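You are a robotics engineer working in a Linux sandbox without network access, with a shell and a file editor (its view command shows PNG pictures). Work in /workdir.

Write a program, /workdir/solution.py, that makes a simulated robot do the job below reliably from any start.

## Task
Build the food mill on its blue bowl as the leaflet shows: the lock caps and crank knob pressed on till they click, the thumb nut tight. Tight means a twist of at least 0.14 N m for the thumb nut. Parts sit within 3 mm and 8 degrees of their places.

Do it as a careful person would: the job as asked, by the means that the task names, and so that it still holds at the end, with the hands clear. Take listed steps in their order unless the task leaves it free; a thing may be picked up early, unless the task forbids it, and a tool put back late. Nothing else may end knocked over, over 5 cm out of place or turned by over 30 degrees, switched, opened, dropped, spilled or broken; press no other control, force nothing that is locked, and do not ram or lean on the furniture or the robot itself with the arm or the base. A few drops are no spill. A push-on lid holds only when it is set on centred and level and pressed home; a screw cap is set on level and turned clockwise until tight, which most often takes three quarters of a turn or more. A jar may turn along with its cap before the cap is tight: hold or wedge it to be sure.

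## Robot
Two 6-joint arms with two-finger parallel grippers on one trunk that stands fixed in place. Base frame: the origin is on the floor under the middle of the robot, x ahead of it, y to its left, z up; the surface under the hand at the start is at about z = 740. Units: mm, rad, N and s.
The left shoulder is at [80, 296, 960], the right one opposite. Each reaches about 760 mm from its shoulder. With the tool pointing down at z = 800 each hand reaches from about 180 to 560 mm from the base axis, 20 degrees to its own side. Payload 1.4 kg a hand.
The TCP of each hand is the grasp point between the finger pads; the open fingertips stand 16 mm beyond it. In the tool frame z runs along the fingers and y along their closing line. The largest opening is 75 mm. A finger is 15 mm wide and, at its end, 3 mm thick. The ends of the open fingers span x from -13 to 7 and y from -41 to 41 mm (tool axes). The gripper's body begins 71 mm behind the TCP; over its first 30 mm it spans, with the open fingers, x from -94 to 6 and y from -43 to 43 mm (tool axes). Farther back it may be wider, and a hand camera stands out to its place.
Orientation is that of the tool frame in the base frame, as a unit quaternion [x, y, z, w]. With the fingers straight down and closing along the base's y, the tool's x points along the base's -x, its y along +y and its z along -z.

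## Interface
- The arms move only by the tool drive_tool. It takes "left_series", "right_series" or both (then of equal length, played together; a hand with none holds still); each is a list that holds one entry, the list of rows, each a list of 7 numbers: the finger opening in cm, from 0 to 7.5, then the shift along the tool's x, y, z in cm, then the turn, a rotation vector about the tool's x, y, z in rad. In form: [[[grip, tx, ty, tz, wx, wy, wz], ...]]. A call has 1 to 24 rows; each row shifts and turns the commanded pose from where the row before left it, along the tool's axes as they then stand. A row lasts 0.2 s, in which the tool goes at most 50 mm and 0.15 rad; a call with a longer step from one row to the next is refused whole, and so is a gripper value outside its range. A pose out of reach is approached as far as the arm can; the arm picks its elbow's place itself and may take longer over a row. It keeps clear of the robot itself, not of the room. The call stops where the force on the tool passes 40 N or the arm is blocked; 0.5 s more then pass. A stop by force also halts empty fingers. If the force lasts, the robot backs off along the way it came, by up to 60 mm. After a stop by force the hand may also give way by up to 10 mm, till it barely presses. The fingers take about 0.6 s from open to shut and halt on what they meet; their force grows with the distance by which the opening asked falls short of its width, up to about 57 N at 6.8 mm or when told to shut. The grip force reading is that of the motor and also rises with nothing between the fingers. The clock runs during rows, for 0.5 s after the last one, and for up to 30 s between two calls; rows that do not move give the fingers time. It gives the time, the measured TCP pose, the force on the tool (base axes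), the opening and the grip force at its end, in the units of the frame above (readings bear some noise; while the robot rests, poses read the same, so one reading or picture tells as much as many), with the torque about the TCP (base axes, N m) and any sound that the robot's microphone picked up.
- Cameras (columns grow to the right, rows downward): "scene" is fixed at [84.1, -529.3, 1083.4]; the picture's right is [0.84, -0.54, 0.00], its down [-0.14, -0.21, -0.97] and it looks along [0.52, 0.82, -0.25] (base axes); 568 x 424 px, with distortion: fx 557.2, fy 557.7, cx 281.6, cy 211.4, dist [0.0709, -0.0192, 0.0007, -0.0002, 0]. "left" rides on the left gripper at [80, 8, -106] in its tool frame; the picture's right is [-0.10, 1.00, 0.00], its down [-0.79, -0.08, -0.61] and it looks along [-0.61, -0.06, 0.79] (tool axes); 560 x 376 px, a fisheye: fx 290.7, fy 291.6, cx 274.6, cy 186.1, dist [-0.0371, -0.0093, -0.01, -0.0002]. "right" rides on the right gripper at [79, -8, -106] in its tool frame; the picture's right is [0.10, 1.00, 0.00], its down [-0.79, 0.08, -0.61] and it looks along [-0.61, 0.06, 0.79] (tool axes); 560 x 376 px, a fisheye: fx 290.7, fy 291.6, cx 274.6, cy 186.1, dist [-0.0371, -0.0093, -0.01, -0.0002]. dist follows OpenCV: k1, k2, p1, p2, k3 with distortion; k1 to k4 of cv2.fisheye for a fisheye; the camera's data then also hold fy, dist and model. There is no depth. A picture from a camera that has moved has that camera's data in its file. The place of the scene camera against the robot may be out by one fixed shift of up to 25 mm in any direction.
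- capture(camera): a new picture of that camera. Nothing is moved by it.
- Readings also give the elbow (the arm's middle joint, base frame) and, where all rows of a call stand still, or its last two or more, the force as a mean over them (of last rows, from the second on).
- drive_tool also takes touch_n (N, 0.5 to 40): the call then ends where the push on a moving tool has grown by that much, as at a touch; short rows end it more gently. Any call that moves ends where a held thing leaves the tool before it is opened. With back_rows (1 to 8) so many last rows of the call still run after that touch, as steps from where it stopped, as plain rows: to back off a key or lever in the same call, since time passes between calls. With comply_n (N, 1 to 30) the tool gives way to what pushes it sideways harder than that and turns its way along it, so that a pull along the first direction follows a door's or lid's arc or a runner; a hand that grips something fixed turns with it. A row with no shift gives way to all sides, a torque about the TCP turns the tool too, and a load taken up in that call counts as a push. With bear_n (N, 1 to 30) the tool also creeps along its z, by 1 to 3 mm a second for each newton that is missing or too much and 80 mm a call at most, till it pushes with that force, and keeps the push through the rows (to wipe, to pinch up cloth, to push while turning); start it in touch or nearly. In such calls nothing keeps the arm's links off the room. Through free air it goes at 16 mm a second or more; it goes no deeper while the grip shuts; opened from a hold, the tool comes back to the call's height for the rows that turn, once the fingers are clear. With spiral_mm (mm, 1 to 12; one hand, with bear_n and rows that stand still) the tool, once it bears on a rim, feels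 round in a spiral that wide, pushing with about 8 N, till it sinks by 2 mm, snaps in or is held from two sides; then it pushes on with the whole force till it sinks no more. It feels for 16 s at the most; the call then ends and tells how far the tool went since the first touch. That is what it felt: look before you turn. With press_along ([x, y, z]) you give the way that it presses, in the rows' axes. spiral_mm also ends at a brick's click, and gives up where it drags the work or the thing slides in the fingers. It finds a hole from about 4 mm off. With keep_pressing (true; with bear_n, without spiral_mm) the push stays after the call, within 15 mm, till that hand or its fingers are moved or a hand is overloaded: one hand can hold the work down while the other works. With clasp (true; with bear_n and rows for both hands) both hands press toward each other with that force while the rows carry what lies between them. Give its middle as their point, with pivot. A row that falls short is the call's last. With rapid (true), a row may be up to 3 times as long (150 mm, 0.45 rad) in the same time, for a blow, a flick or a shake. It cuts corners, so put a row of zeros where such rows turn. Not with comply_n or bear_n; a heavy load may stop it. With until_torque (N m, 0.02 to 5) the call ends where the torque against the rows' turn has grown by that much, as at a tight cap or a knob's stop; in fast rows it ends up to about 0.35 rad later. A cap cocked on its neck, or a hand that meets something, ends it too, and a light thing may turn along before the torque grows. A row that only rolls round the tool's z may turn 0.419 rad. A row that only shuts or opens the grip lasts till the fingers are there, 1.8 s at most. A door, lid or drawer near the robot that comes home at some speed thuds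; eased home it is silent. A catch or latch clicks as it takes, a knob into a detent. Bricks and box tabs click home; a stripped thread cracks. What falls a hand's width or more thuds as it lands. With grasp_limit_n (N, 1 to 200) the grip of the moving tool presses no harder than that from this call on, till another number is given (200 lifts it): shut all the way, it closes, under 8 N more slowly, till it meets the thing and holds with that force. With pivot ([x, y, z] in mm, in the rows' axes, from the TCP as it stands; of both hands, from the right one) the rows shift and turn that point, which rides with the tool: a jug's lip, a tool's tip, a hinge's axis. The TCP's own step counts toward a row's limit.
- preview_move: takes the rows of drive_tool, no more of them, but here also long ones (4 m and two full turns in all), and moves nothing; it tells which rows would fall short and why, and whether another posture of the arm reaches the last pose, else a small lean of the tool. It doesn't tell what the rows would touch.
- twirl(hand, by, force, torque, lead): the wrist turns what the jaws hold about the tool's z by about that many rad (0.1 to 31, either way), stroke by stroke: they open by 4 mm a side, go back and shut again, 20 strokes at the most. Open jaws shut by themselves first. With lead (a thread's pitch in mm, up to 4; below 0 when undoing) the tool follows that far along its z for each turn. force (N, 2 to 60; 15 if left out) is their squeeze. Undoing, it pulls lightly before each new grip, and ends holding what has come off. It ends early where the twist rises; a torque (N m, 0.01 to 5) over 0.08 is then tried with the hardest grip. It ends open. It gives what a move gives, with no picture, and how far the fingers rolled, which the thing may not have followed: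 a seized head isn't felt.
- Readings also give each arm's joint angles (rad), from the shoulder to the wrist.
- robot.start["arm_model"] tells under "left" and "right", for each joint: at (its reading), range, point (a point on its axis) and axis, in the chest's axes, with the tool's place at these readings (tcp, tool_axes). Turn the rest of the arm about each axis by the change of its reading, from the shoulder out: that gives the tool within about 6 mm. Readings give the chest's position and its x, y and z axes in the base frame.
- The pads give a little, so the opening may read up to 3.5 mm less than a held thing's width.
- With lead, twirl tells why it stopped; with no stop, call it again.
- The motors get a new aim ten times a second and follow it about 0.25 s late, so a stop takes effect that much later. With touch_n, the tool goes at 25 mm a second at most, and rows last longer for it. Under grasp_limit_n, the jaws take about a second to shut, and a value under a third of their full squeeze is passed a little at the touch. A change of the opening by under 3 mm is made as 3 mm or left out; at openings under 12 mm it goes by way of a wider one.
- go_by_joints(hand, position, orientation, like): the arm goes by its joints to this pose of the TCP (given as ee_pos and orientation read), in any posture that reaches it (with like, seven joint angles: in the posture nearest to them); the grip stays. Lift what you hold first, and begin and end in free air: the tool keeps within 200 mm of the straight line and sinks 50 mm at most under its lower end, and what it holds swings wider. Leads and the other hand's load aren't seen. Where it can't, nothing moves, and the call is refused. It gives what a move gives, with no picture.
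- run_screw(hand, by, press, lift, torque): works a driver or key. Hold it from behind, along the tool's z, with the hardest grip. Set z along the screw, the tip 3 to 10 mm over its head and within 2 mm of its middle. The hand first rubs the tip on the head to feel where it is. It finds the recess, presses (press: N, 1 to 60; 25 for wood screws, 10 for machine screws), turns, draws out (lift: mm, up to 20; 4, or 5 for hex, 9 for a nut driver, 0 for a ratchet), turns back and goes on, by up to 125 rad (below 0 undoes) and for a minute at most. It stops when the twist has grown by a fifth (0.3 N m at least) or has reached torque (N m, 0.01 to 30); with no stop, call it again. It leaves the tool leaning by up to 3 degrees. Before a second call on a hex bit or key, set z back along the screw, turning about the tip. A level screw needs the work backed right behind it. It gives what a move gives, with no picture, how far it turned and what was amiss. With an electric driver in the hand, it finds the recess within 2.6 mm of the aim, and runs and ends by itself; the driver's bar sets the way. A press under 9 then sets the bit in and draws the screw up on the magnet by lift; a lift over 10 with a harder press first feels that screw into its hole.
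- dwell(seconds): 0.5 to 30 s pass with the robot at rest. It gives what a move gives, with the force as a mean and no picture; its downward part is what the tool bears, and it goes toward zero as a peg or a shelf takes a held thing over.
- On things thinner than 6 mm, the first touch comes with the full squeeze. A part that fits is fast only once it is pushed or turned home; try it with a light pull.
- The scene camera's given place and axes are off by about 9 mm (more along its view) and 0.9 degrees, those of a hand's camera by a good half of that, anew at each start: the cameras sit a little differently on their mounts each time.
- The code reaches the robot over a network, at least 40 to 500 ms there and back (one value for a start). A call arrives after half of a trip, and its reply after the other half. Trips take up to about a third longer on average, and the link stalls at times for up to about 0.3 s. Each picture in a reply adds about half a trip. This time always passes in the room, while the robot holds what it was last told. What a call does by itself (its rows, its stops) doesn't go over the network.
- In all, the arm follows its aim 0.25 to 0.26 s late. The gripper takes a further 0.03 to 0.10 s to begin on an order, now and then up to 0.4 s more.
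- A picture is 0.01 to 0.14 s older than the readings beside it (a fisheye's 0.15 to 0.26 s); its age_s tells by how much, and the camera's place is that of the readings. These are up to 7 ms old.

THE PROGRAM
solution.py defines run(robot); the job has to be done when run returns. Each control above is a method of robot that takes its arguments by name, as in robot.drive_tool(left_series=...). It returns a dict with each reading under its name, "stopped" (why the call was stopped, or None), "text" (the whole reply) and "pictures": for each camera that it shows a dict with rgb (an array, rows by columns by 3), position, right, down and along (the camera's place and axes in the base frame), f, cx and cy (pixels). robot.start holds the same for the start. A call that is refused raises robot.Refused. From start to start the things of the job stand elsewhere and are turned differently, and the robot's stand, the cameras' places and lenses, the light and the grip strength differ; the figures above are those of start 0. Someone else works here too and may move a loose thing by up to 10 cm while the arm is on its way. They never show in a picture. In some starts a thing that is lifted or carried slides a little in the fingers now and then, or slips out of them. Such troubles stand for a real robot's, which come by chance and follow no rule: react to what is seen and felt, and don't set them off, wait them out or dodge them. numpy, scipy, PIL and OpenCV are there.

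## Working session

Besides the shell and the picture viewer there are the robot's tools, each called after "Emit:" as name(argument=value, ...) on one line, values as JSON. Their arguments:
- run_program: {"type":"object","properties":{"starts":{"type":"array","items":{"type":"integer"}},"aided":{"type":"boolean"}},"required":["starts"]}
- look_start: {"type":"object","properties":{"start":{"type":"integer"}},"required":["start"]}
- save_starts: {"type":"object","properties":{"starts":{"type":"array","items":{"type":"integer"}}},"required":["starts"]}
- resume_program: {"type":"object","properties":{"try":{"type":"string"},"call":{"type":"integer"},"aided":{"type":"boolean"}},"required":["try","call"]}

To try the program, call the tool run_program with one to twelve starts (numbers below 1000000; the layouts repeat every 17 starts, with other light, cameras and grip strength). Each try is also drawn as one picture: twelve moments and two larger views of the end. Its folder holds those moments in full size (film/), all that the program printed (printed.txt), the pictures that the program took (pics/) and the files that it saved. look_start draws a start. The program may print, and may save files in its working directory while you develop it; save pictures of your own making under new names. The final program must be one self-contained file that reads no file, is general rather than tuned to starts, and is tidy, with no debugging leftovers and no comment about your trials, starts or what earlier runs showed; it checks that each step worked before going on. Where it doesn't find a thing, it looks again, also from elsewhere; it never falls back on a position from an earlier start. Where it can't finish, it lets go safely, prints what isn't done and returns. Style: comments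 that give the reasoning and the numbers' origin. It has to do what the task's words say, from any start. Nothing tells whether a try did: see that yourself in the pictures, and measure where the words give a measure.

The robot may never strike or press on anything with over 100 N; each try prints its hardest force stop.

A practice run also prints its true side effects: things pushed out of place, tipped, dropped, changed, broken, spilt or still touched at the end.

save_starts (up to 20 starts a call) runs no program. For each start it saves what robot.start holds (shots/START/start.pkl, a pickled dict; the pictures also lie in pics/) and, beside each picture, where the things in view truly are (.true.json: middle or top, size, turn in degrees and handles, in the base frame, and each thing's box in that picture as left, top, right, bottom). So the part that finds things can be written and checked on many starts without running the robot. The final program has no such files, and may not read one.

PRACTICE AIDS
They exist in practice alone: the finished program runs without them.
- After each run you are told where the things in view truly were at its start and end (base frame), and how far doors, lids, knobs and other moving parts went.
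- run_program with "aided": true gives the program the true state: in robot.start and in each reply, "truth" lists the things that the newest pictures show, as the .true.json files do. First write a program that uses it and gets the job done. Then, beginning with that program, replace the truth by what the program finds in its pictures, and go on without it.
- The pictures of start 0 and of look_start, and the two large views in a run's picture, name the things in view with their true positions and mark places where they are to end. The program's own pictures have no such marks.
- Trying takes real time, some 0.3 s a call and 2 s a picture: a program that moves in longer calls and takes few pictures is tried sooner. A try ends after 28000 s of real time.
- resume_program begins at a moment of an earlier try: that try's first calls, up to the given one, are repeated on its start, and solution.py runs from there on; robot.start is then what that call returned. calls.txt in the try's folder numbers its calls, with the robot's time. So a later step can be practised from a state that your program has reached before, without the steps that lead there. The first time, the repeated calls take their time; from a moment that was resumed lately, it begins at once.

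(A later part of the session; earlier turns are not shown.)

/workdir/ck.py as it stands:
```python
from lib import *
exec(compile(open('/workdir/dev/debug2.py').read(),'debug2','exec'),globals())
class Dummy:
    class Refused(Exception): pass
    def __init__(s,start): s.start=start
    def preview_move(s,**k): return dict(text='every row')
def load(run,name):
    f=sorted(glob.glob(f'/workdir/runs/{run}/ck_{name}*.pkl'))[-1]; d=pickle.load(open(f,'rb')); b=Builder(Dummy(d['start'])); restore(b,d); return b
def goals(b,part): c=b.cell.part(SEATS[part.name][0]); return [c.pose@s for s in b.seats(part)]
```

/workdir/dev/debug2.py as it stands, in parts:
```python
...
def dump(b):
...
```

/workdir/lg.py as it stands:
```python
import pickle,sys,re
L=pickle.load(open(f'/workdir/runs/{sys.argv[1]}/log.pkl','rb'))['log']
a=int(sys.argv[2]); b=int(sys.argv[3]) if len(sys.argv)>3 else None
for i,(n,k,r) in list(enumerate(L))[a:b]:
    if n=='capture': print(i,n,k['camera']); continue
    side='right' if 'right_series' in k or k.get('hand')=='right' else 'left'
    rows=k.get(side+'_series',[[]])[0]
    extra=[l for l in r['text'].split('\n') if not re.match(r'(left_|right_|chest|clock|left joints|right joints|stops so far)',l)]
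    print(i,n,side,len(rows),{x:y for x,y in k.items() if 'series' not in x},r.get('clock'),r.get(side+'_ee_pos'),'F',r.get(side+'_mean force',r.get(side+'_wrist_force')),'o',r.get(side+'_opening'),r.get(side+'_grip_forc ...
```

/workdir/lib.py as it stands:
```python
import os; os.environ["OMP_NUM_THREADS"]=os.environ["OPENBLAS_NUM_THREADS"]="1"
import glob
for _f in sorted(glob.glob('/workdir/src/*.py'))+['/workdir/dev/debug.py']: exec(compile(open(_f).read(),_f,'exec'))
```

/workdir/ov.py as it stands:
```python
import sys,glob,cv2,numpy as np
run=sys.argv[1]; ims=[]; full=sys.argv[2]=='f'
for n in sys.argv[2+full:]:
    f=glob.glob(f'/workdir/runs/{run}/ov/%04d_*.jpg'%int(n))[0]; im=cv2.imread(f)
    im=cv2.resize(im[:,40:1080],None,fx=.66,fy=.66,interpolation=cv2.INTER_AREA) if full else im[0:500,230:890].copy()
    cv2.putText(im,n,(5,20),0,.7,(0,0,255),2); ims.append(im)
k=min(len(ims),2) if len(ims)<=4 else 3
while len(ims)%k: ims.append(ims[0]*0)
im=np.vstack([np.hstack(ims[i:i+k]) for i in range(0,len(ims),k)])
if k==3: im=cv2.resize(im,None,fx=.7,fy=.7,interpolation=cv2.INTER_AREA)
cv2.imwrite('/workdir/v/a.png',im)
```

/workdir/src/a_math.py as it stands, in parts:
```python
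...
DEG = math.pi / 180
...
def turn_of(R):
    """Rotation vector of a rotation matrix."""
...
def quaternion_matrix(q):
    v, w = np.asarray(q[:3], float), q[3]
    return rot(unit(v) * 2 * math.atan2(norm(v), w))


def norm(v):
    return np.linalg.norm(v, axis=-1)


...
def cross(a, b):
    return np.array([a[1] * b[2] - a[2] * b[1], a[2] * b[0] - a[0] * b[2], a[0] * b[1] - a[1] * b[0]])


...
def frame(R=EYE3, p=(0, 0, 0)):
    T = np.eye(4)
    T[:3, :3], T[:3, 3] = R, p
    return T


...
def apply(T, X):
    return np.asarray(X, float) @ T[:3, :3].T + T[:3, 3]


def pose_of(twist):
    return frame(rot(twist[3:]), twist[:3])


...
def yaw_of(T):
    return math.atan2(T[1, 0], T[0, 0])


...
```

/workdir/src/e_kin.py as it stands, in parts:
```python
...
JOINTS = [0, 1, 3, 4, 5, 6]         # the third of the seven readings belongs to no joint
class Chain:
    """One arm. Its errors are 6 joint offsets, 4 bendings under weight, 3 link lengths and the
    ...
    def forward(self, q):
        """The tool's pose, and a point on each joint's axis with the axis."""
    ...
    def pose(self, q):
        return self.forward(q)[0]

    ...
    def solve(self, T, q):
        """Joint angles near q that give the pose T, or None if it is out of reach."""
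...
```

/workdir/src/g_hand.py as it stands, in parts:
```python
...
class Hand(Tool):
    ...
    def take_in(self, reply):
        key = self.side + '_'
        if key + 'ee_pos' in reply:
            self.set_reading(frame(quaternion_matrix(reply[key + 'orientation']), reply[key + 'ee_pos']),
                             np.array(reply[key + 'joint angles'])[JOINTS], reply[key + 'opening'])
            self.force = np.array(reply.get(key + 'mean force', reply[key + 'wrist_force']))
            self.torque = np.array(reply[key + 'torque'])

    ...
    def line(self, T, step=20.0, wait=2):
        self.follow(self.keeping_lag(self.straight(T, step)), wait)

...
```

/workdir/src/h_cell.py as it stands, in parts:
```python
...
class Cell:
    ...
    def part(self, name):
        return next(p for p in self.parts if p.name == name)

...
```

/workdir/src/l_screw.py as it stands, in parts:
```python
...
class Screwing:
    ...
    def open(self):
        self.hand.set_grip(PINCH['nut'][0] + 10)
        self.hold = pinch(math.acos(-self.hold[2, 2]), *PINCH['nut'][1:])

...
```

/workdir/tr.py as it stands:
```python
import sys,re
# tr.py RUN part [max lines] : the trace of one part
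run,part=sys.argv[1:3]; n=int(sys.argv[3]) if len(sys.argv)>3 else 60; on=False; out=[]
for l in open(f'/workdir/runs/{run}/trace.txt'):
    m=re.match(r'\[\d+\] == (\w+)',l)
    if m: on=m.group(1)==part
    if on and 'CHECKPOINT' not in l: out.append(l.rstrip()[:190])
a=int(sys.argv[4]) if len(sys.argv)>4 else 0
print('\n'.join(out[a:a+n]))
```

```bash
cd /workdir; cat > t54.py <<'E'
from ck import *
run,a,z=sys.argv[1],int(sys.argv[2]),int(sys.argv[3])
b=load(run,'tighten'); c=b.cell; h=c.left; nut=c.part('nut').pose[:3,3].copy()
L=pickle.load(open(f'/workdir/runs/{run}/log.pkl','rb'))['log']
print('nut',nut,'bowl',c.part('bowl').pose[:3,3])
for i in range(a,z):
    n,k,r=L[i]; h.take_in(r)
    if n=='capture': continue
    p=apply(h.pose,(0,0,10)); print(i,'pad-nut',(p-nut).round(1),'yaw %.0f pitch %.0f'%(yaw_of(h.pose)/DEG,math.acos(-h.pose[2,2])/DEG),'F',h.force.round(0),'T',h.torque,'q',h.state.q.round(2),r['left_opening'])
E
python t54.py 036_start50 1019 1054; python t54.py 036_start57 1235 1266 | cut -c1-100
```

```text
nut [513.08 190.08 880.19] bowl [512.88 190.75 739.86]
1021 pad-nut [-1.5 -2.4 19.4] yaw -125 pitch 48 F [-3.  2. -0.] T [-0.04 -0.03 -0.04] q [0.48 0.65 1.34 0.98 2.43 1.38] 36.4
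1022 pad-nut [-1.4 -2.4 19.2] yaw -124 pitch 48 F [-1.  1.  0.] T [-0.01 -0.02  0.01] q [0.48 0.65 1.34 0.97 2.43 1.38] 36.4
1023 pad-nut [-1.7 -2.  19.5] yaw -124 pitch 48 F [ 1. -1.  3.] T [-0.01  0.07 -0.01] q [0.48 0.65 1.35 0.97 2.43 1.38] 25.4
1024 pad-nut [-1.6 -2.1 19.5] yaw -124 pitch 48 F [ 2. -2.  3.] T [-0.05  0.1  -0.01] q [0.48 0.65 1.35 0.97 2.43 1.38] 25.4
1025 pad-nut [-6.1 -0.2  5.3] yaw -126 pitch 48 F [ 2. -2. 31.] T [ 0.25 -0.08  0.  ] q [0.48 0.66 1.38 0.95 2.42 1.38] 25.4
1026 pad-nut [-6.5 -0.3  4.9] yaw -126 pitch 48 F [ 3. -2. 35.] T [ 0.24 -0.08  0.02] q [0.48 0.66 1.38 0.95 2.42 1.38] 25.4
1027 pad-nut [-7.4 -0.3  4.4] yaw -130 pitch 48 F [ 2. -3. 32.] T [ 0.28 -0.18  0.04] q [0.48 0.59 1.5  0.79 2.42 1.26] 25.3
1028 pad-nut [-7.9 -0.5  3.8] yaw -136 pitch 48 F [ 2. -3. 33.] T [ 0.31 -0.22  0.06] q [0.48 0.53 1.62 0.64 2.39 1.11] 25.3
1029 pad-nut [-8.4  0.5  3.2] yaw -142 pitch 48 F [ 2. -3. 32.] T [ 0.33 -0.26  0.05] q [0.46 0.46 1.72 0.49 2.33 0.96] 25.3
1030 pad-nut [-9.   0.3  2.6] yaw -148 pitch 47 F [ 2. -4. 32.] T [ 0.24 -0.31  0.05] q [0.45 0.42 1.8  0.37 2.29 0.83] 25.3
1031 pad-nut [-9.9  1.   1.6] yaw -153 pitch 47 F [ 1. -3. 34.] T [ 0.21 -0.24  0.08] q [0.43 0.37 1.88 0.26 2.22 0.7 ] 25.3
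1032 pad-nut [-10.3   1.5   0.9] yaw -159 pitch 47 F [-0. -4. 35.] T [ 0.13 -0.22  0.03] q [0.41 0.34 1.94 0.16 2.15 0.58] 25.3
1033 pad-nut [-10.6   1.8   0.6] yaw -164 pitch 47 F [-0. -3. 34.] T [ 0.13 -0.3   0.03] q [0.4  0.31 1.99 0.09 2.08 0.48] 25.3
1034 pad-nut [-11.3   1.5   0.3] yaw -171 pitch 46 F [ 2. -3. 34.] T [ 0.11 -0.32  0.06] q [0.37 0.28 2.04 0.02 1.99 0.37] 25.3
1035 pad-nut [-12.    1.7   0.3] yaw -176 pitch 46 F [ 3. -2. 32.] T [ 0.16 -0.26  0.04] q [ 0.35  0.26  2.08 -0.03  1.89  0.27] 25.3
1036 pad-nut [-12.3   1.6  -0.2] yaw 179 pitch 46 F [ 2. -1. 34.] T [ 0.07 -0.3   0.07] q [ 0.32  0.25  2.1  -0.06  1.8   0.19] 25.3
1037 pad-nut [-0.1  1.6 14.3] yaw 175 pitch 50 F [-7.  1. 16.] T [0.08 0.18 0.04] q [ 0.29  0.23  2.11 -0.13  1.74  0.11] 25.3
1038 pad-nut [ 0.7  1.6 14.5] yaw 170 pitch 50 F [-7.  1. 15.] T [0.07 0.15 0.07] q [ 0.26  0.22  2.12 -0.14  1.65  0.04] 25.3
1039 pad-nut [ 0.6  2.  14.3] yaw 165 pitch 50 F [-6.  1. 14.] T [0.07 0.03 0.06] q [ 0.23  0.22  2.12 -0.14  1.55 -0.04] 25.3
1040 pad-nut [ 1.3  1.5 15.3] yaw 160 pitch 50 F [-6.  1.  8.] T [-0.04 -0.11  0.04] q [ 0.21  0.23  2.11 -0.13  1.47 -0.11] 25.3
1041 pad-nut [ 1.5  1.9 15.2] yaw 155 pitch 50 F [-7.  1.  9.] T [-0.05 -0.03  0.03] q [ 0.18  0.23  2.1  -0.11  1.38 -0.19] 25.3
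1042 pad-nut [ 1.   2.7 15.8] yaw 150 pitch 50 F [-3.  1.  6.] T [-0.15 -0.18  0.03] q [ 0.16  0.24  2.07 -0.08  1.29 -0.27] 25.3
1043 pad-nut [ 1.2  4.1 16.5] yaw 144 pitch 50 F [-2. -2.  1.] T [-0.15 -0.08  0.08] q [ 0.13  0.26  2.04 -0.03  1.22 -0.36] 25.3
1044 pad-nut [ 1.5  4.9 17.1] yaw 139 pitch 49 F [-3. -2.  1.] T [-0.2  -0.08  0.04] q [ 0.11  0.28  2.    0.03  1.15 -0.45] 25.3
1045 pad-nut [ 1.   7.3 18.6] yaw 133 pitch 48 F [-2. -3. -3.] T [-0.23 -0.06 -0.01] q [ 0.09  0.3   1.94  0.13  1.08 -0.55] 25.3
1046 pad-nut [ 1.8  8.8 20.2] yaw 128 pitch 47 F [-4. -3. -5.] T [-0.23  0.04 -0.01] q [ 0.08  0.33  1.87  0.23  1.03 -0.66] 25.3
1047 pad-nut [ 6.9 16.6 25.7] yaw 121 pitch 46 F [-5. -1. -5.] T [-0.13  0.05  0.02] q [ 0.06  0.36  1.79  0.35  1.01 -0.8 ] 25.3
1048 pad-nut [14.2 20.6 29.9] yaw 113 pitch 45 F [-5. -2. -6.] T [-0.15  0.11  0.04] q [ 0.05  0.41  1.69  0.45  0.98 -0.94] 25.3
1049 pad-nut [24.5 27.2 36.6] yaw 103 pitch 44 F [-4. -0. -5.] T [-0.08  0.06 -0.06] q [ 0.03  0.45  1.58  0.57  0.96 -1.1 ] 25.3
1050 pad-nut [38.3 31.8 44.1] yaw 94 pitch 42 F [-4. -1. -5.] T [-0.01  0.02  0.01] q [ 0.03  0.51  1.45  0.69  0.96 -1.27] 25.3
1051 pad-nut [ 48.4  -1.4 108.4] yaw 76 pitch 58 F [-4. -1. -6.] T [0.1  0.09 0.01] q [ 0.02  0.42  1.49  0.55  0.73 -1.26] 25.3
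1052 pad-nut [ 52.8  -7.  117.5] yaw 71 pitch 60 F [-3.  0. -2.] T [0.01 0.05 0.04] q [ 0.02  0.42  1.49  0.52  0.69 -1.26] 36.3
1053 pad-nut [ 52.9  -7.1 117.7] yaw 71 pitch 60 F [-1. -0. -1.] T [0.05 0.07 0.02] q [ 0.02  0.41  1.49  0.51  0.69 -1.26] 36.3
nut [540.25 147.13 880.25] bowl [540.19 147.51 739.74]
1235 pad-nut [-0.6 -2.4 20.7] yaw -128 pitch 50 F [-0.  0.  0.] T [ 0.03 -0.03 -0.01] q [0.52 0.83 1
1236 pad-nut [-1.3 -0.9 20.1] yaw -128 pitch 50 F [ 2. -2.  4.] T [-0.05  0.1   0.02] q [0.53 0.83 1
1237 pad-nut [-1.2 -0.9 20.1] yaw -128 pitch 50 F [ 2. -3.  4.] T [-0.01  0.04 -0.04] q [0.53 0.83 1
1238 pad-nut [-6.6  0.2  3.7] yaw -130 pitch 49 F [-0. -0. 30.] T [ 0.24 -0.3   0.01] q [0.52 0.84 1
1239 pad-nut [-6.9  0.3  2.4] yaw -130 pitch 49 F [ 1. -1. 36.] T [ 0.22 -0.21 -0.04] q [0.52 0.84 1
1240 pad-nut [-7.3  1.5  1.9] yaw -134 pitch 49 F [ 0. -3. 34.] T [ 0.16 -0.4   0.09] q [0.52 0.76 1
1241 pad-nut [-8.  2. -1.] yaw -140 pitch 48 F [ 2. -2. 32.] T [ 0.3  -0.29  0.06] q [0.51 0.69 1.39
1242 pad-nut [-8.5  2.6 -1.9] yaw -146 pitch 48 F [ 2. -2. 33.] T [ 0.21 -0.27  0.1 ] q [0.5  0.63 1
1243 pad-nut [-8.9  3.3 -2.6] yaw -152 pitch 47 F [ 2. -3. 32.] T [ 0.22 -0.38  0.08] q [0.48 0.58 1
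1244 pad-nut [-9.6  3.2 -3.4] yaw -157 pitch 47 F [ 1. -2. 33.] T [ 0.16 -0.36  0.07] q [0.47 0.54 1
1245 pad-nut [-10.1   3.7  -3.9] yaw -163 pitch 47 F [ 2. -3. 33.] T [ 0.1  -0.31  0.11] q [0.45 0.5
1246 pad-nut [-10.8   4.   -4.4] yaw -169 pitch 47 F [ 2. -2. 31.] T [ 0.08 -0.33  0.07] q [0.43 0.4
1247 pad-nut [-11.1   4.4  -4.6] yaw -174 pitch 47 F [ 3. -1. 32.] T [ 0.01 -0.35  0.08] q [0.41 0.4
1248 pad-nut [-11.8   4.8  -5. ] yaw -180 pitch 46 F [ 5. -2. 29.] T [ 0.06 -0.36  0.03] q [0.39 0.4
1249 pad-nut [-12.3   5.2  -5.5] yaw 175 pitch 46 F [ 4. -1. 31.] T [ 0.01 -0.28  0.03] q [0.36 0.41
1250 pad-nut [-12.1   5.2  -5.8] yaw 170 pitch 46 F [ 4. -2. 29.] T [-0.04 -0.36  0.07] q [0.33 0.4 
1251 pad-nut [-1.   3.3  9.1] yaw 166 pitch 50 F [-6.  1. 13.] T [0.04 0.05 0.04] q [ 0.31  0.39  1.
1252 pad-nut [-0.3  3.6  9.5] yaw 161 pitch 50 F [-5. -0.  9.] T [-0.03 -0.08  0.05] q [ 0.29  0.39 
1253 pad-nut [-0.5  4.   9.8] yaw 156 pitch 50 F [-5.  2.  5.] T [-0.11 -0.21  0.04] q [ 0.26  0.39 
1254 pad-nut [-0.1  5.  10. ] yaw 150 pitch 49 F [-4.  1.  4.] T [-0.12 -0.18  0.08] q [ 0.24  0.4  
1255 pad-nut [ 0.2  6.  10.6] yaw 145 pitch 49 F [-5. -1.  3.] T [-0.18 -0.17  0.06] q [ 0.21  0.42 
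1256 pad-nut [ 0.2  6.9 11. ] yaw 140 pitch 49 F [-4. -2.  1.] T [-0.23 -0.03  0.05] q [ 0.2   0.43 
1257 pad-nut [ 0.5  8.8 12.3] yaw 134 pitch 48 F [-4. -2.  1.] T [-0.23  0.04  0.02] q [ 0.18  0.45 
1258 pad-nut [ 1.3 10.2 13.2] yaw 129 pitch 47 F [-5. -3.  0.] T [-0.25  0.12  0.01] q [ 0.16  0.48 
1259 pad-nut [ 5.6 15.9 16. ] yaw 122 pitch 46 F [-5. -2. -3.] T [-0.23  0.11  0.03] q [ 0.15  0.51 
1260 pad-nut [15.  22.8 22.1] yaw 113 pitch 45 F [-5. -1. -5.] T [-0.1   0.11  0.02] q [ 0.13  0.55 
1261 pad-nut [17.9 25.  26.4] yaw 106 pitch 44 F [-7. -1. -6.] T [-0.12  0.19  0.06] q [ 0.12  0.59 
1262 pad-nut [37.6 30.6 36.2] yaw 95 pitch 44 F [-6. -0. -6.] T [-0.01  0.02  0.04] q [ 0.11  0.65  
1263 pad-nut [47.1 34.7 39.9] yaw 87 pitch 42 F [ 1.  0. -4.] T [0.   0.02 0.04] q [ 0.1   0.74  1.1
1264 pad-nut [ 46.5  -1.8 108.1] yaw 71 pitch 57 F [-5. -0. -6.] T [0.06 0.1  0.03] q [ 0.09  0.62  
1265 pad-nut [ 50.1  -7.2 117.6] yaw 66 pitch 60 F [-3.  0. -2.] T [0.03 0.07 0.07] q [ 0.09  0.62  
```

```bash
cd /workdir; python - <<'E'
import pickle
L=pickle.load(open('/workdir/runs/036_start50/log.pkl','rb'))['log']
for i in (1036,1037,1038):
    print(i,L[i][1]); print(L[i][2]['text']); print({k:v for k,v in L[i][2].items() if k not in('text','truth') and 'right' not in k and 'left' not in k})
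E
grep -n "" runs/036_start50/calls.txt | sed -n 1,3p | cut -c1-200
```

```text
1036 {'left_series': [[[0.0, 0.200788, 0.153201, 0.035357, 0.029642, 0.00449, 0.032145], [0.0, 0.174899, 0.13033, 0.030592, 0.030419, 0.003979, 0.031303]]]}
clock: 1478.4
left_ee_pos: [498.1, 187.1, 897.8]
left_orientation: [0.012, 0.906, -0.001, 0.423]
left_wrist_force: [1.5, -1.2, 33.7]
left_torque: [0.07, -0.3, 0.07]
left_opening: 25.3
left_grip_force: 58.9
left_joint angles: [0.319, 0.246, 0.0, 2.101, -0.056, 1.803, 0.187]
left_elbow: [139.9, 274.1, 1216.0]
right_ee_pos: [332.8, -309.2, 922.7]
right_orientation: [0.038, 0.997, 0.028, 0.062]
right_wrist_force: [-0.2, -0.3, 0.5]
right_torque: [-0.01, 0.01, -0.02]
right_opening: 75.0
right_grip_force: 0.1
right_joint angles: [-0.072, 0.08, 0.0, 1.957, 0.981, 1.511, 0.009]
right_elbow: [101.0, -303.0, 1223.2]
left joints allow a turn about the tool's z of: [2.269, -1.92]
chest position: [-0.5, -0.1, 960.0]
chest axes: [[1.0, 0.0, 0.0006], [0.0, 1.0, 0.0002], [-0.0006, -0.0002, 1.0]]
{'stopped': None, 'clock': 1478.4, 'chest position': [-0.5, -0.1, 960.0], 'chest axes': [[1.0, 0.0, 0.0006], [0.0, 1.0, 0.0002], [-0.0006, -0.0002, 1.0]]}
1037 {'left_series': [[[0.0, 0.144667, 0.115917, 0.026682, 0.03109, 0.003343, 0.030453], [0.0, 0.111895, 0.097926, 0.021736, 0.031627, 0.002521, 0.029979]]]}
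clock: 1480.1
left_ee_pos: [509.5, 188.2, 913.0]
left_orientation: [0.042, 0.89, -0.017, 0.453]
left_wrist_force: [-7.0, 1.2, 15.5]
left_torque: [0.08, 0.18, 0.04]
left_opening: 25.3
left_grip_force: 59.1
left_joint angles: [0.293, 0.225, 0.0, 2.11, -0.126, 1.738, 0.113]
left_elbow: [136.0, 277.0, 1216.8]
right_ee_pos: [332.8, -309.3, 922.7]
right_orientation: [0.039, 0.997, 0.028, 0.062]
right_wrist_force: [-0.4, 0.3, -0.2]
right_torque: [-0.02, -0.04, -0.01]
right_opening: 75.0
right_grip_force: 0.1
right_joint angles: [-0.072, 0.082, 0.0, 1.957, 0.981, 1.511, 0.009]
right_elbow: [101.0, -303.0, 1223.2]
left joints allow a turn about the tool's z of: [2.094, -1.92]
chest position: [-0.4, 0.0, 960.0]
chest axes: [[1.0, 0.0, 0.0005], [0.0, 1.0, 0.0001], [-0.0005, -0.0001, 1.0]]
{'stopped': None, 'clock': 1480.1, 'chest position': [-0.4, 0.0, 960.0], 'chest axes': [[1.0, 0.0, 0.0005], [0.0, 1.0, 0.0001], [-0.0005, -0.0001, 1.0]]}
1038 {'left_series': [[[0.0, 0.07637, 0.088974, 0.017447, 0.032019, 0.001622, 0.029524], [0.0, 0.03936, 0.081605, 0.013012, 0.032247, 0.000643, 0.029327]]]}
clock: 1481.3
left_ee_pos: [510.7, 189.2, 913.2]
left_orientation: [0.084, 0.887, -0.035, 0.452]
left_wrist_force: [-7.0, 1.4, 14.7]
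left_torque: [0.07, 0.15, 0.07]
left_opening: 25.3
left_grip_force: 58.2
left_joint angles: [0.264, 0.223, 0.0, 2.115, -0.136, 1.644, 0.038]
left_elbow: [135.9, 279.0, 1217.1]
right_ee_pos: [332.8, -309.3, 922.7]
right_orientation: [0.039, 0.997, 0.028, 0.062]
right_wrist_force: [0.6, 0.4, -0.9]
right_torque: [0.0, 0.01, 0.0]
right_opening: 75.0
right_grip_force: 0.2
right_joint angles: [-0.072, 0.082, 0.0, 1.957, 0.981, 1.511, 0.009]
right_elbow: [101.0, -303.0, 1223.2]
left joints allow a turn about the tool's z of: [2.094, -2.094]
chest position: [-0.4, 0.1, 960.0]
chest axes: [[1.0, 0.0, 0.0004], [0.0, 1.0, 0.0001], [-0.0004, -0.0001, 1.0]]
{'stopped': None, 'clock': 1481.3, 'chest position': [-0.4, 0.1, 960.0], 'chest axes': [[1.0, 0.0, 0.0004], [0.0, 1.0, 0.0001], [-0.0004, -0.0001, 1.0]]}
1:1 0.2 s preview_move
2:2 2.8 s drive_tool
3:3 3.1 s preview_move
```

```bash
cd /workdir; cat > lag.py <<'E'
from lib import *
import sys
def lags(run,side='left'):
    D=pickle.load(open(f'/workdir/runs/{run}/log.pkl','rb')); L=D['log']; rd=lambda r:frame(quaternion_matrix(r[side+'_orientation']),r[side+'_ee_pos'])
    C=rd(D['start']); out=[]; t=0
    for i,(n,k,r) in enumerate(L):
        if n=='capture': continue
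        rows=k.get(side+'_series',[[]])[0]
        for row in rows: C=C@pose_of(np.array(row[1:])*(10,10,10,1,1,1))
        M=rd(r)
        if rows and (r['stopped'] or 'spiral_mm' in k): C=M
        d=C[:3,3]-M[:3,3]; out.append((i,norm(d),norm(turn_of(C[:3,:3]@M[:3,:3].T))/DEG,d,np.array(r[side+'_wrist_force']),r['clock']-t,len(rows))); t=r['clock']
    return out
if __name__=='__main__':
    run=sys.argv[1]; a,z=int(sys.argv[2]),int(sys.argv[3])
    for i,d,ang,v,F,dt,n in lags(run):
        if a<=i<z: print(i,'%.1f mm %.1f deg'%(d,ang),v.round(0),F.round(0),'dt %.1f rows %d'%(dt,n))
E
python lag.py 036_start50 1024 1040;python lag.py 036_start57 1237 1253; python tr.py 036_start48 cap 400 | grep -vE "  look|hover miss|seen at" | head -30
```

```text
1024 7.0 mm 0.3 deg [-5.  0. -5.] [ 3. -2.  4.] dt 1.0 rows 1
1025 68.1 mm 16.9 deg [-46. -21. -45.] [ 2. -3. 32.] dt 1.8 rows 5
1026 72.0 mm 18.0 deg [-49. -22. -48.] [ 3. -2. 35.] dt 1.4 rows 3
1027 76.5 mm 19.7 deg [-56. -17. -49.] [ 2. -3. 32.] dt 1.2 rows 2
1028 80.7 mm 20.5 deg [-62. -11. -50.] [ 2. -3. 33.] dt 1.2 rows 2
1029 85.6 mm 21.2 deg [-68.  -5. -52.] [ 2. -3. 32.] dt 1.2 rows 2
1030 91.1 mm 21.7 deg [-73.   1. -54.] [ 2. -4. 32.] dt 1.4 rows 2
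1031 96.6 mm 22.7 deg [-78.   7. -56.] [ 1. -3. 34.] dt 1.3 rows 2
1032 102.8 mm 23.6 deg [-84.  11. -59.] [-0. -4. 35.] dt 1.2 rows 2
1033 109.0 mm 24.4 deg [-89.  16. -62.] [-0. -3. 34.] dt 1.2 rows 2
1034 114.5 mm 25.2 deg [-93.  20. -64.] [ 2. -3. 34.] dt 1.2 rows 2
1035 119.3 mm 25.9 deg [-96.  22. -67.] [ 3. -2. 32.] dt 1.3 rows 2
1036 123.1 mm 26.3 deg [-99.  24. -69.] [ 2. -1. 34.] dt 1.2 rows 2
1037 143.4 mm 30.7 deg [-112.   26.  -85.] [-7.  1. 16.] dt 1.7 rows 2
1038 145.5 mm 30.8 deg [-114.   27.  -86.] [-7.  1. 15.] dt 1.2 rows 2
1039 144.9 mm 30.9 deg [-114.   27.  -86.] [-6.  1. 14.] dt 1.2 rows 2
1237 3.2 mm 1.0 deg [-2. -2.  1.] [ 2. -2.  4.] dt 0.8 rows 1
1238 61.9 mm 17.1 deg [-41. -23. -41.] [-1. -0. 30.] dt 1.7 rows 5
1239 67.9 mm 18.7 deg [-45. -25. -44.] [ 2. -2. 37.] dt 1.2 rows 3
1240 71.5 mm 20.1 deg [-52. -18. -46.] [ 0. -3. 34.] dt 1.0 rows 2
1241 73.7 mm 20.3 deg [-58. -11. -44.] [ 2. -2. 32.] dt 1.0 rows 2
1242 78.6 mm 20.9 deg [-64.  -5. -45.] [ 2. -2. 33.] dt 1.1 rows 2
1243 84.1 mm 21.4 deg [-70.   1. -47.] [ 2. -3. 32.] dt 1.0 rows 2
1244 89.7 mm 22.3 deg [-75.   7. -49.] [ 1. -2. 33.] dt 1.0 rows 2
1245 95.7 mm 23.1 deg [-80.  13. -51.] [ 2. -3. 33.] dt 1.1 rows 2
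1246 101.3 mm 24.1 deg [-85.  17. -53.] [ 2. -2. 31.] dt 1.2 rows 2
1247 106.7 mm 24.5 deg [-89.  21. -55.] [ 3. -1. 32.] dt 1.0 rows 2
1248 110.7 mm 25.2 deg [-92.  25. -57.] [ 5. -2. 29.] dt 1.0 rows 2
1249 113.7 mm 25.7 deg [-94.  27. -58.] [ 4. -1. 31.] dt 1.1 rows 2
1250 116.0 mm 25.7 deg [-96.  29. -58.] [ 4. -2. 29.] dt 1.0 rows 2
1251 133.8 mm 29.6 deg [-107.   32.  -73.] [-6.  1. 13.] dt 1.5 rows 2
1252 133.6 mm 29.5 deg [-107.   33.  -73.] [-5. -0.  9.] dt 1.0 rows 2
[458] == cap
[463]  pick right pitch 22 cap est [ 460.  -250.7  748.2] y0 t0.0 z740.0 true [ 463 -251  748] y-43 t0 z740
[474]  picked right open 15.9 slid [0.6 0.2 1.7 0.1 1.3 0.1]
[481]  lower cap -> 0.2 at [ 0.3 -1.3 -2.7] F [-0.72 -0.75 10.74]
[487]  pick left pitch 22 cap est [378.5  58.  748.1] y45 t0.0 z739.9 true [384  59 748] y3 t0 z740
[499]  picked left open 15.9 slid [-0.  -0.  -1.   1.8  0.4 -0. ]
[525]  lower cap -> 1.8 at [-0.1 -0.  -0.6] F [-1.45  0.5   6.96]
[526]   !! ['heard: snap']
[527]  pressed [[-0.23, -0.37, 1.82], [-1.45, 0.5, 6.96], [-1.37, 0.27, 13.43], [-1.29, 0.1, 7.09]]
[534]  left cap est [449.1 165.9 873.7] y54 t0.3 z865.5 true [454 166 873] y11 t0 z865 | hopper est [508.6 123.  830.4] y144 t0.2 z784.3 true [513 123 830] y-36 t0 z784
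[534] == cap
[539]  pick left pitch 30 cap est [428.6 -44.9 748.3] y-2 t0.0 z740.1 true [433 -44 748] y73 t0 z740
[552]  picked left open 15.6 slid [-0.2  0.1  0.   0.2  0.2 -0. ]
[563]   SURPRISE r cap
[593]   SURPRISE r hopper
[605]  lower cap -> 0.1 at [ 2.1 -1.6 -1.2] F [-0.07 -0.39  5.66]
[614]   !! ['stopped in row 3 (left hand): the arm was blocked; the commanded pose is now the measured one']
[615] SETBACK the cap does not click
[615] WITHDRAW left cap
[627]  lower cap -> 2.0 at [ 1.2 -0.3 -1.2] F [-4.9   5.3  11.45]
[631] WITHDRAW right None
[634] == cap
[639]  pick left pitch 30 cap est [431.5 -45.6 748.2] y-3 t0.1 z740.0 true [435 -45 748] y76 t0 z740
[651]  picked left open 15.6 slid [-0.7  0.8 -0.7  0.6  0.2  0. ]
[703]  lower cap -> -0.0 at [ 2.9 -1.2 -2. ] F [ 1.2  -0.83  5.84]
[712]   !! ['stopped in row 4 (left hand): the force on the tool passed its limit at 40 N (the readings are from after the stop); the commanded pose is now the measured one']
[713] SETBACK the cap does not click
[713] WITHDRAW left cap
[724]  lower cap -> 0.9 at [ 2.4 -3.2 -1.9] F [-3.63  3.71 10.85]
[729] WITHDRAW right None
```

```bash
cd /workdir; python tr.py 036_start48 cap 400 | awk '/\[534\] == cap/{p=1} p' | head -42 | cut -c1-130; python - <<'E'
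import pickle
D=pickle.load(open('/workdir/runs/036_start48/log.pkl','rb'))
import re
print(set(re.sub(r'[-\d.]+','#',p) for p in D['previews'])); print(D['previews'][-1])
L=D['log']
for i in range(520,720):
    t={x['name']:x for x in L[i][2].get('truth',[])}
    if L[i][0]=='capture' and 'mill hopper' in t and (i%3==0): print(i,t['mill hopper']['centre'],t['mill hopper']['yaw'],t.get('mill bridge',{}).get('yaw'),end=' | ')
E
```

```text
[534] == cap
[538]   look r bow:0.89 hop:0.60! bri:0.00! cra:0.87 cap:0.93
[539]  pick left pitch 30 cap est [428.6 -44.9 748.3] y-2 t0.0 z740.1 true [433 -44 748] y73 t0 z740
[542]   look l cap:0.86
[545]   look l cap:0.86
[552]   look l cap:0.88
[552]  picked left open 15.6 slid [-0.2  0.1  0.   0.2  0.2 -0. ]
[555]   look l bow:0.00! bri:0.81 hop:0.91 cap:0.90
[558]   look r bow:0.72! bri:0.94 hop:0.81 cap:0.76
[561]   look l bow:0.00! bri:0.80 hop:0.88 cap:0.57
[563]   SURPRISE r cap
[563]   look r bow:0.71! bri:0.90 hop:0.80 cap:0.70
[563]   seen at [-62.6   5.   92.5] tilt 9.2 play 0.13
[569]   hover miss [-2.4  0.7 -1.8] F [ 4.05 -1.7   0.05]
[571]   look l bow:0.00! bri:0.31! hop:0.40! cap:0.70
[573]   look r bow:0.80! bri:0.95 hop:0.60 cap:0.71
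[573]   seen at [-71.2  -0.6  93.6] tilt 4.8 play 0.07
[579]   hover miss [-0.4 -0.7 -0.5] F [-4.13  1.48 -0.48]
[581]   look l bow:0.00! bri:0.24! hop:0.41! cap:0.79
[583]   look r bow:0.73! bri:0.96 hop:0.61 cap:0.78
[583]   seen at [-72.3   1.5  95.4] tilt 4.4 play 0.15
[589]   hover miss [-0.2 -0.5 -0.2] F [ 3.48 -1.55  0.04]
[591]   look l bow:0.00! bri:0.28! hop:0.40! cap:0.75
[593]   SURPRISE r hopper
[593]   look r bow:0.73! bri:0.93 hop:0.73 cap:0.67
[593]   seen at [-68.5  -5.4  95. ] tilt 0.7 play 0.04
[599]   hover miss [ 0.2 -0.9 -0.1] F [0.66 0.01 1.16]
[605]  lower cap -> 0.1 at [ 2.1 -1.6 -1.2] F [-0.07 -0.39  5.66]
[614]   !! ['stopped in row 3 (left hand): the arm was blocked; the commanded pose is now the measured one']
[615] SETBACK the cap does not click
[615] WITHDRAW left cap
[620]   look l cap:0.83
[624]   hover miss [ 0.   0.4 -1. ] F [ 0.52 -1.03  0.73]
[627]  lower cap -> 2.0 at [ 1.2 -0.3 -1.2] F [-4.9   5.3  11.45]
[631]   look l cap:0.86
[631] WITHDRAW right None
[634] == cap
[638]   look r bow:0.79 hop:0.68! bri:0.00! cra:0.88 cap:0.92
[639]  pick left pitch 30 cap est [431.5 -45.6 748.2] y-3 t0.1 z740.0 true [435 -45 748] y76 t0 z740
[642]   look l cap:0.88
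[645]   look l cap:0.86
[651]   look l cap:0.88
{'every row is in reach'}
every row is in reach
531 [513.0, 123.0, 830.0] -36.0 144.0 | 537 [513.0, 123.0, 830.0] -36.0 144.0 | 540 [513.0, 123.0, 830.0] -36.0 144.0 | 543 [513.0, 123.0, 830.0] -36.0 144.0 | 561 [513.0, 122.0, 830.0] -36.0 144.0 | 570 [514.0, 114.0, 830.0] -24.0 156.0 | 579 [514.0, 114.0, 830.0] -24.0 156.0 | 582 [514.0, 114.0, 830.0] -24.0 156.0 | 591 [514.0, 114.0, 830.0] -24.0 156.0 | 618 [513.0, 113.0, 830.0] -22.0 158.0 | 630 [513.0, 113.0, 830.0] -22.0 158.0 | 636 [513.0, 113.0, 830.0] -22.0 158.0 | 660 [513.0, 113.0, 830.0] -22.0 158.0 | 669 [513.0, 113.0, 830.0] -22.0 158.0 | 678 [513.0, 113.0, 830.0] -22.0 158.0 | 687 [513.0, 113.0, 830.0] -22.0 158.0 | 690 [513.0, 113.0, 830.0] -22.0 158.0 | 717 [513.0, 113.0, 830.0] -22.0 159.0 | 
```

```bash
cd /workdir; python ov.py 036_start48 555 558 561 563 571 573; python lg.py 036_start48 552 572 | cut -c1-140
```

```text
552 drive_tool left 10 {} 563.3 [568.0, 78.9, 918.3] F [-3.97, 2.02, -1.05] o 15.6 50.0 
553 capture left
554 capture left
555 drive_tool right 14 {} 567.1 [479.1, 25.4, 902.5] F [-0.73, -0.49, 1.26] o 74.9 0.0 
556 capture right
557 capture right
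558 drive_tool left 3 {} 568.6 [559.7, 83.8, 894.4] F [1.22, -0.73, 1.98] o 15.6 49.5 
559 capture left
560 capture left
561 capture right
562 capture right
563 drive_tool left 4 {} 570.6 [562.9, 86.6, 889.8] F [1.5, -0.98, 0.04] o 15.6 50.3 
564 drive_tool left 3 {} 571.7 [564.4, 83.7, 891.1] F [0.77, -0.53, -0.94] o 15.6 50.1 
565 drive_tool left 3 {} 572.9 [578.4, 76.7, 902.7] F [0.39, -0.57, -1.04] o 15.6 50.6 
566 drive_tool left 3 {} 574.0 [575.9, 76.1, 901.2] F [3.78, -1.27, -0.54] o 15.6 49.8 
567 drive_tool left 3 {} 575.2 [571.2, 80.9, 899.1] F [0.64, -0.13, -1.15] o 15.6 49.9 
568 drive_tool left 3 {} 576.4 [566.9, 83.4, 894.3] F [4.05, -1.7, 0.05] o 15.6 49.8 
569 capture left
570 capture left
571 capture right
```

View /workdir/v/a.png

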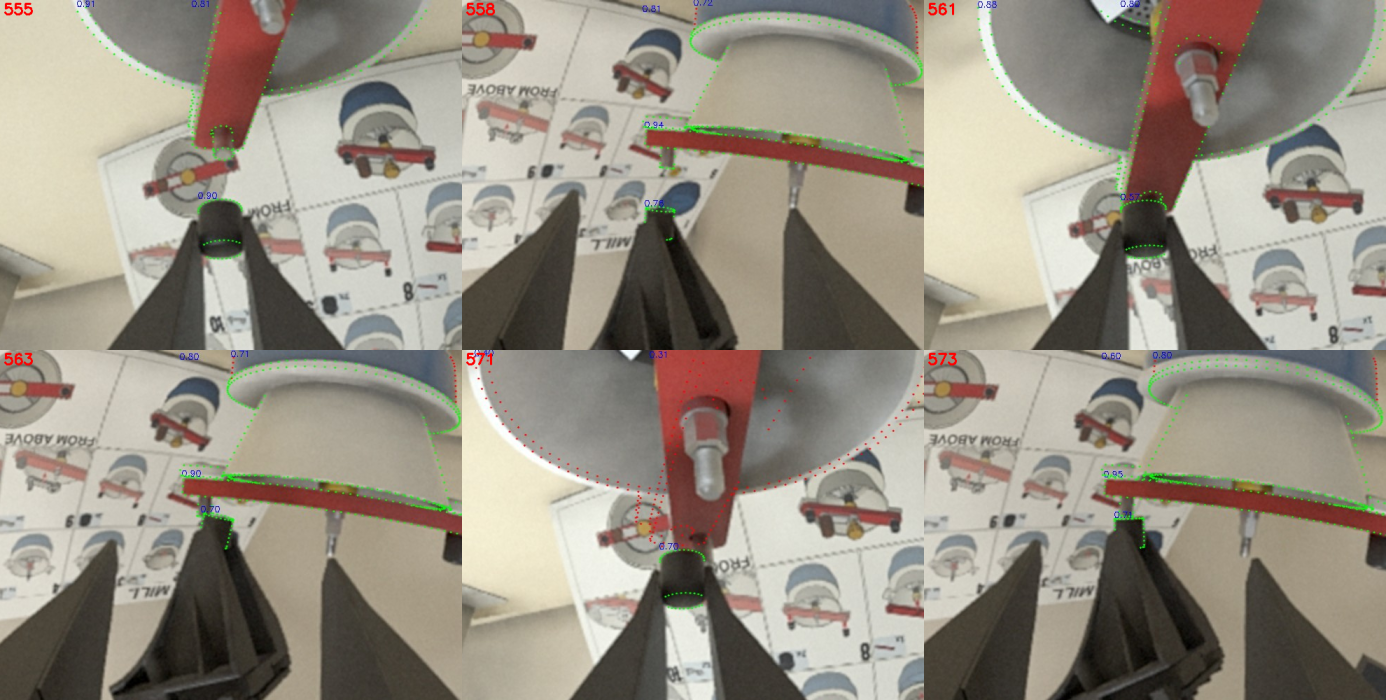

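```bash
cd /workdir; cat > t55.py <<'E'
from lib import *
import sys
def series(run,side='left'):
    D=pickle.load(open(f'/workdir/runs/{run}/log.pkl','rb')); L=D['log']; S=D['start']
    ch=Chain(S['arm_model'][side],np.array(S['chest position']))
    rd=lambda r:frame(quaternion_matrix(r[side+'_orientation']),r[side+'_ee_pos'])
    q=ch.solve(rd(S),np.array(S[side+'_joint angles'])[JOINTS]); aim=q; out=[]; C=ch.pose(q)
    for i,(n,k,r) in enumerate(L):
        if n=='capture': continue
        rows=k.get(side+'_series',[[]])[0]
        q1=ch.solve(rd(r),np.array(r[side+'_joint angles'])[JOINTS])
        if q1 is None: continue
        A=[aim]
        for row in rows:
            C=C@pose_of(np.array(row[1:])*(10,10,10,1,1,1)); a=ch.solve(C,A[-1]); A.append(A[-1] if a is None else a)
        if rows and (r['stopped'] or 'spiral_mm' in k): C=ch.pose(q1); A=[q1]
        out.append(dict(i=i,q0=q,q=q1,aims=np.array(A),rows=len(rows),F=np.array(r.get(side+'_mean force',r[side+'_wrist_force'])),o=r[side+'_opening'],opt=len(k)>1,stop=r['stopped']))
        q,aim=q1,A[-1]
    return ch,out
if __name__=='__main__':
    R={s:series('036_start%d'%s)[1] for s in (46,47,48,51,54,56)}
    pickle.dump(R,open('fric.pkl','wb'))
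E
timeout 550 python t55.py; cat > t56.py <<'E'
import pickle,numpy as np,cv2
R=pickle.load(open('fric.pkl','rb')); D=np.pi/180
W=220; im=np.full((W*3,W*6,3),255,np.uint8)
for row,s in enumerate((47,48,54)):
    for j in range(6):
        x0,y0=j*W+W//2,row*W+W//2; cv2.line(im,(x0-100,y0),(x0+100,y0),(200,200,200)); cv2.line(im,(x0,y0-100),(x0,y0+100),(200,200,200))
        for k in(-1,1): cv2.line(im,(x0-100,y0+50*k),(x0+100,y0+50*k),(230,230,230))
        for n,o in enumerate(R[s][:520]):
            if o['rows']<3 or np.abs(o['F']).max()>5: continue
            dq=(o['q'][j]-o['q0'][j])/D; e=(o['aims'][-1][j]-o['q'][j])/D
            cv2.circle(im,(int(x0+np.clip(np.arcsinh(dq*4)*25,-105,105)),int(y0-np.clip(e*50,-105,105))),1,(255-n*255//520,0,n*255//520),-1)
cv2.imwrite('v/a.png',im)
E
python t56.py
```

```text
(no output)
```

View /workdir/v/a.png

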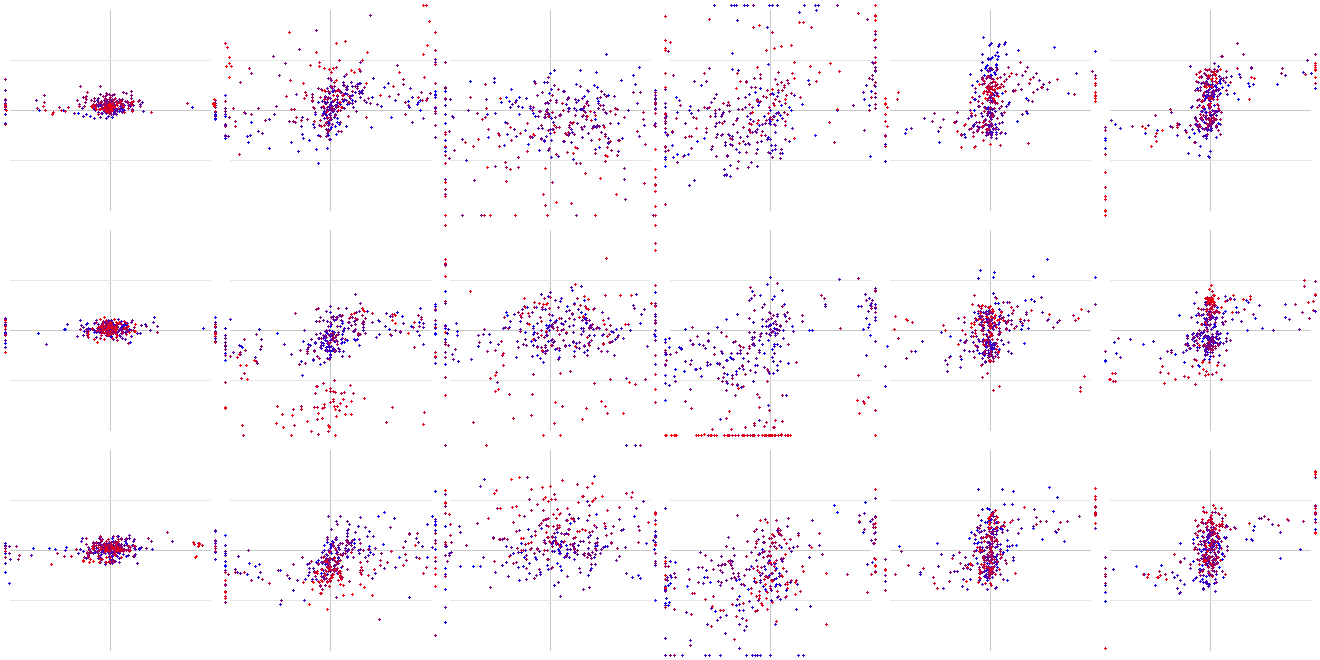

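```bash
cd /workdir; cat > t57.py <<'E'
from lib import *
def series(run,side='left'):
    D=pickle.load(open(f'/workdir/runs/{run}/log.pkl','rb')); L=D['log']; S=D['start']
    ch=Chain(S['arm_model'][side],np.array(S['chest position']))
    rd=lambda r:frame(quaternion_matrix(r[side+'_orientation']),r[side+'_ee_pos'])
    q=ch.solve(rd(S),np.array(S[side+'_joint angles'])[JOINTS]); out=[]; tau0=np.zeros(6)
    for i,(n,k,r) in enumerate(L):
        if n=='capture': continue
        rows=k.get(side+'_series',[[]])[0]
        q1=ch.solve(rd(r),np.array(r[side+'_joint angles'])[JOINTS])
        if q1 is None: continue
        C=ch.pose(q); a=q
        for row in rows:
            C=C@pose_of(np.array(row[1:])*(10,10,10,1,1,1))
        a=ch.solve(C,q1)
        F=np.array(r.get(side+'_mean force',r[side+'_wrist_force'])); M=np.array(r[side+'_torque'])
        T,P,A=ch.forward(q1); tau=-((np.cross((T[:3,3]-P)/1000,F)+M)*A).sum(1)
        out.append(dict(i=i,q0=q,q=q1,da=None if a is None else a-q,rows=len(rows),F=F,tau=tau,tau0=tau0,o=r[side+'_opening'],opt=len(k)>1,stop=r['stopped']))
        q,tau0=q1,tau
    return out
if __name__=='__main__':
    R={s:series('036_start%d'%s) for s in (46,47,48,51,54,56)}
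    pickle.dump(R,open('fric.pkl','wb'))
E
timeout 550 python t57.py; cat > t56.py <<'E'
import pickle,numpy as np,cv2
R=pickle.load(open('fric.pkl','rb')); D=np.pi/180
W=220; im=np.full((W*4,W*6,3),255,np.uint8); SC=[1,2,2,.3,.2,.1]
for row,s in enumerate((47,48,54,56)):
    for j in range(6):
        x0,y0=j*W+W//2,row*W+W//2; cv2.line(im,(x0-100,y0),(x0+100,y0),(200,200,200)); cv2.line(im,(x0,y0-100),(x0,y0+100),(200,200,200))
        for k in(-1,1): cv2.line(im,(x0-100,y0+50*k),(x0+100,y0+50*k),(230,230,230))
        for n,o in enumerate(R[s][:480]):
            if o['rows']<3 or np.abs(o['F']).max()>6: continue
            dq=(o['q'][j]-o['q0'][j])/D; e=o['tau'][j]/SC[j]
            cv2.circle(im,(int(x0+np.clip(np.arcsinh(dq*4)*25,-105,105)),int(y0-np.clip(e*50,-105,105))),1,(255-n*255//520,0,n*255//520),-1)
cv2.imwrite('v/a.png',im)
E
python t56.py
```

```text
(no output)
```

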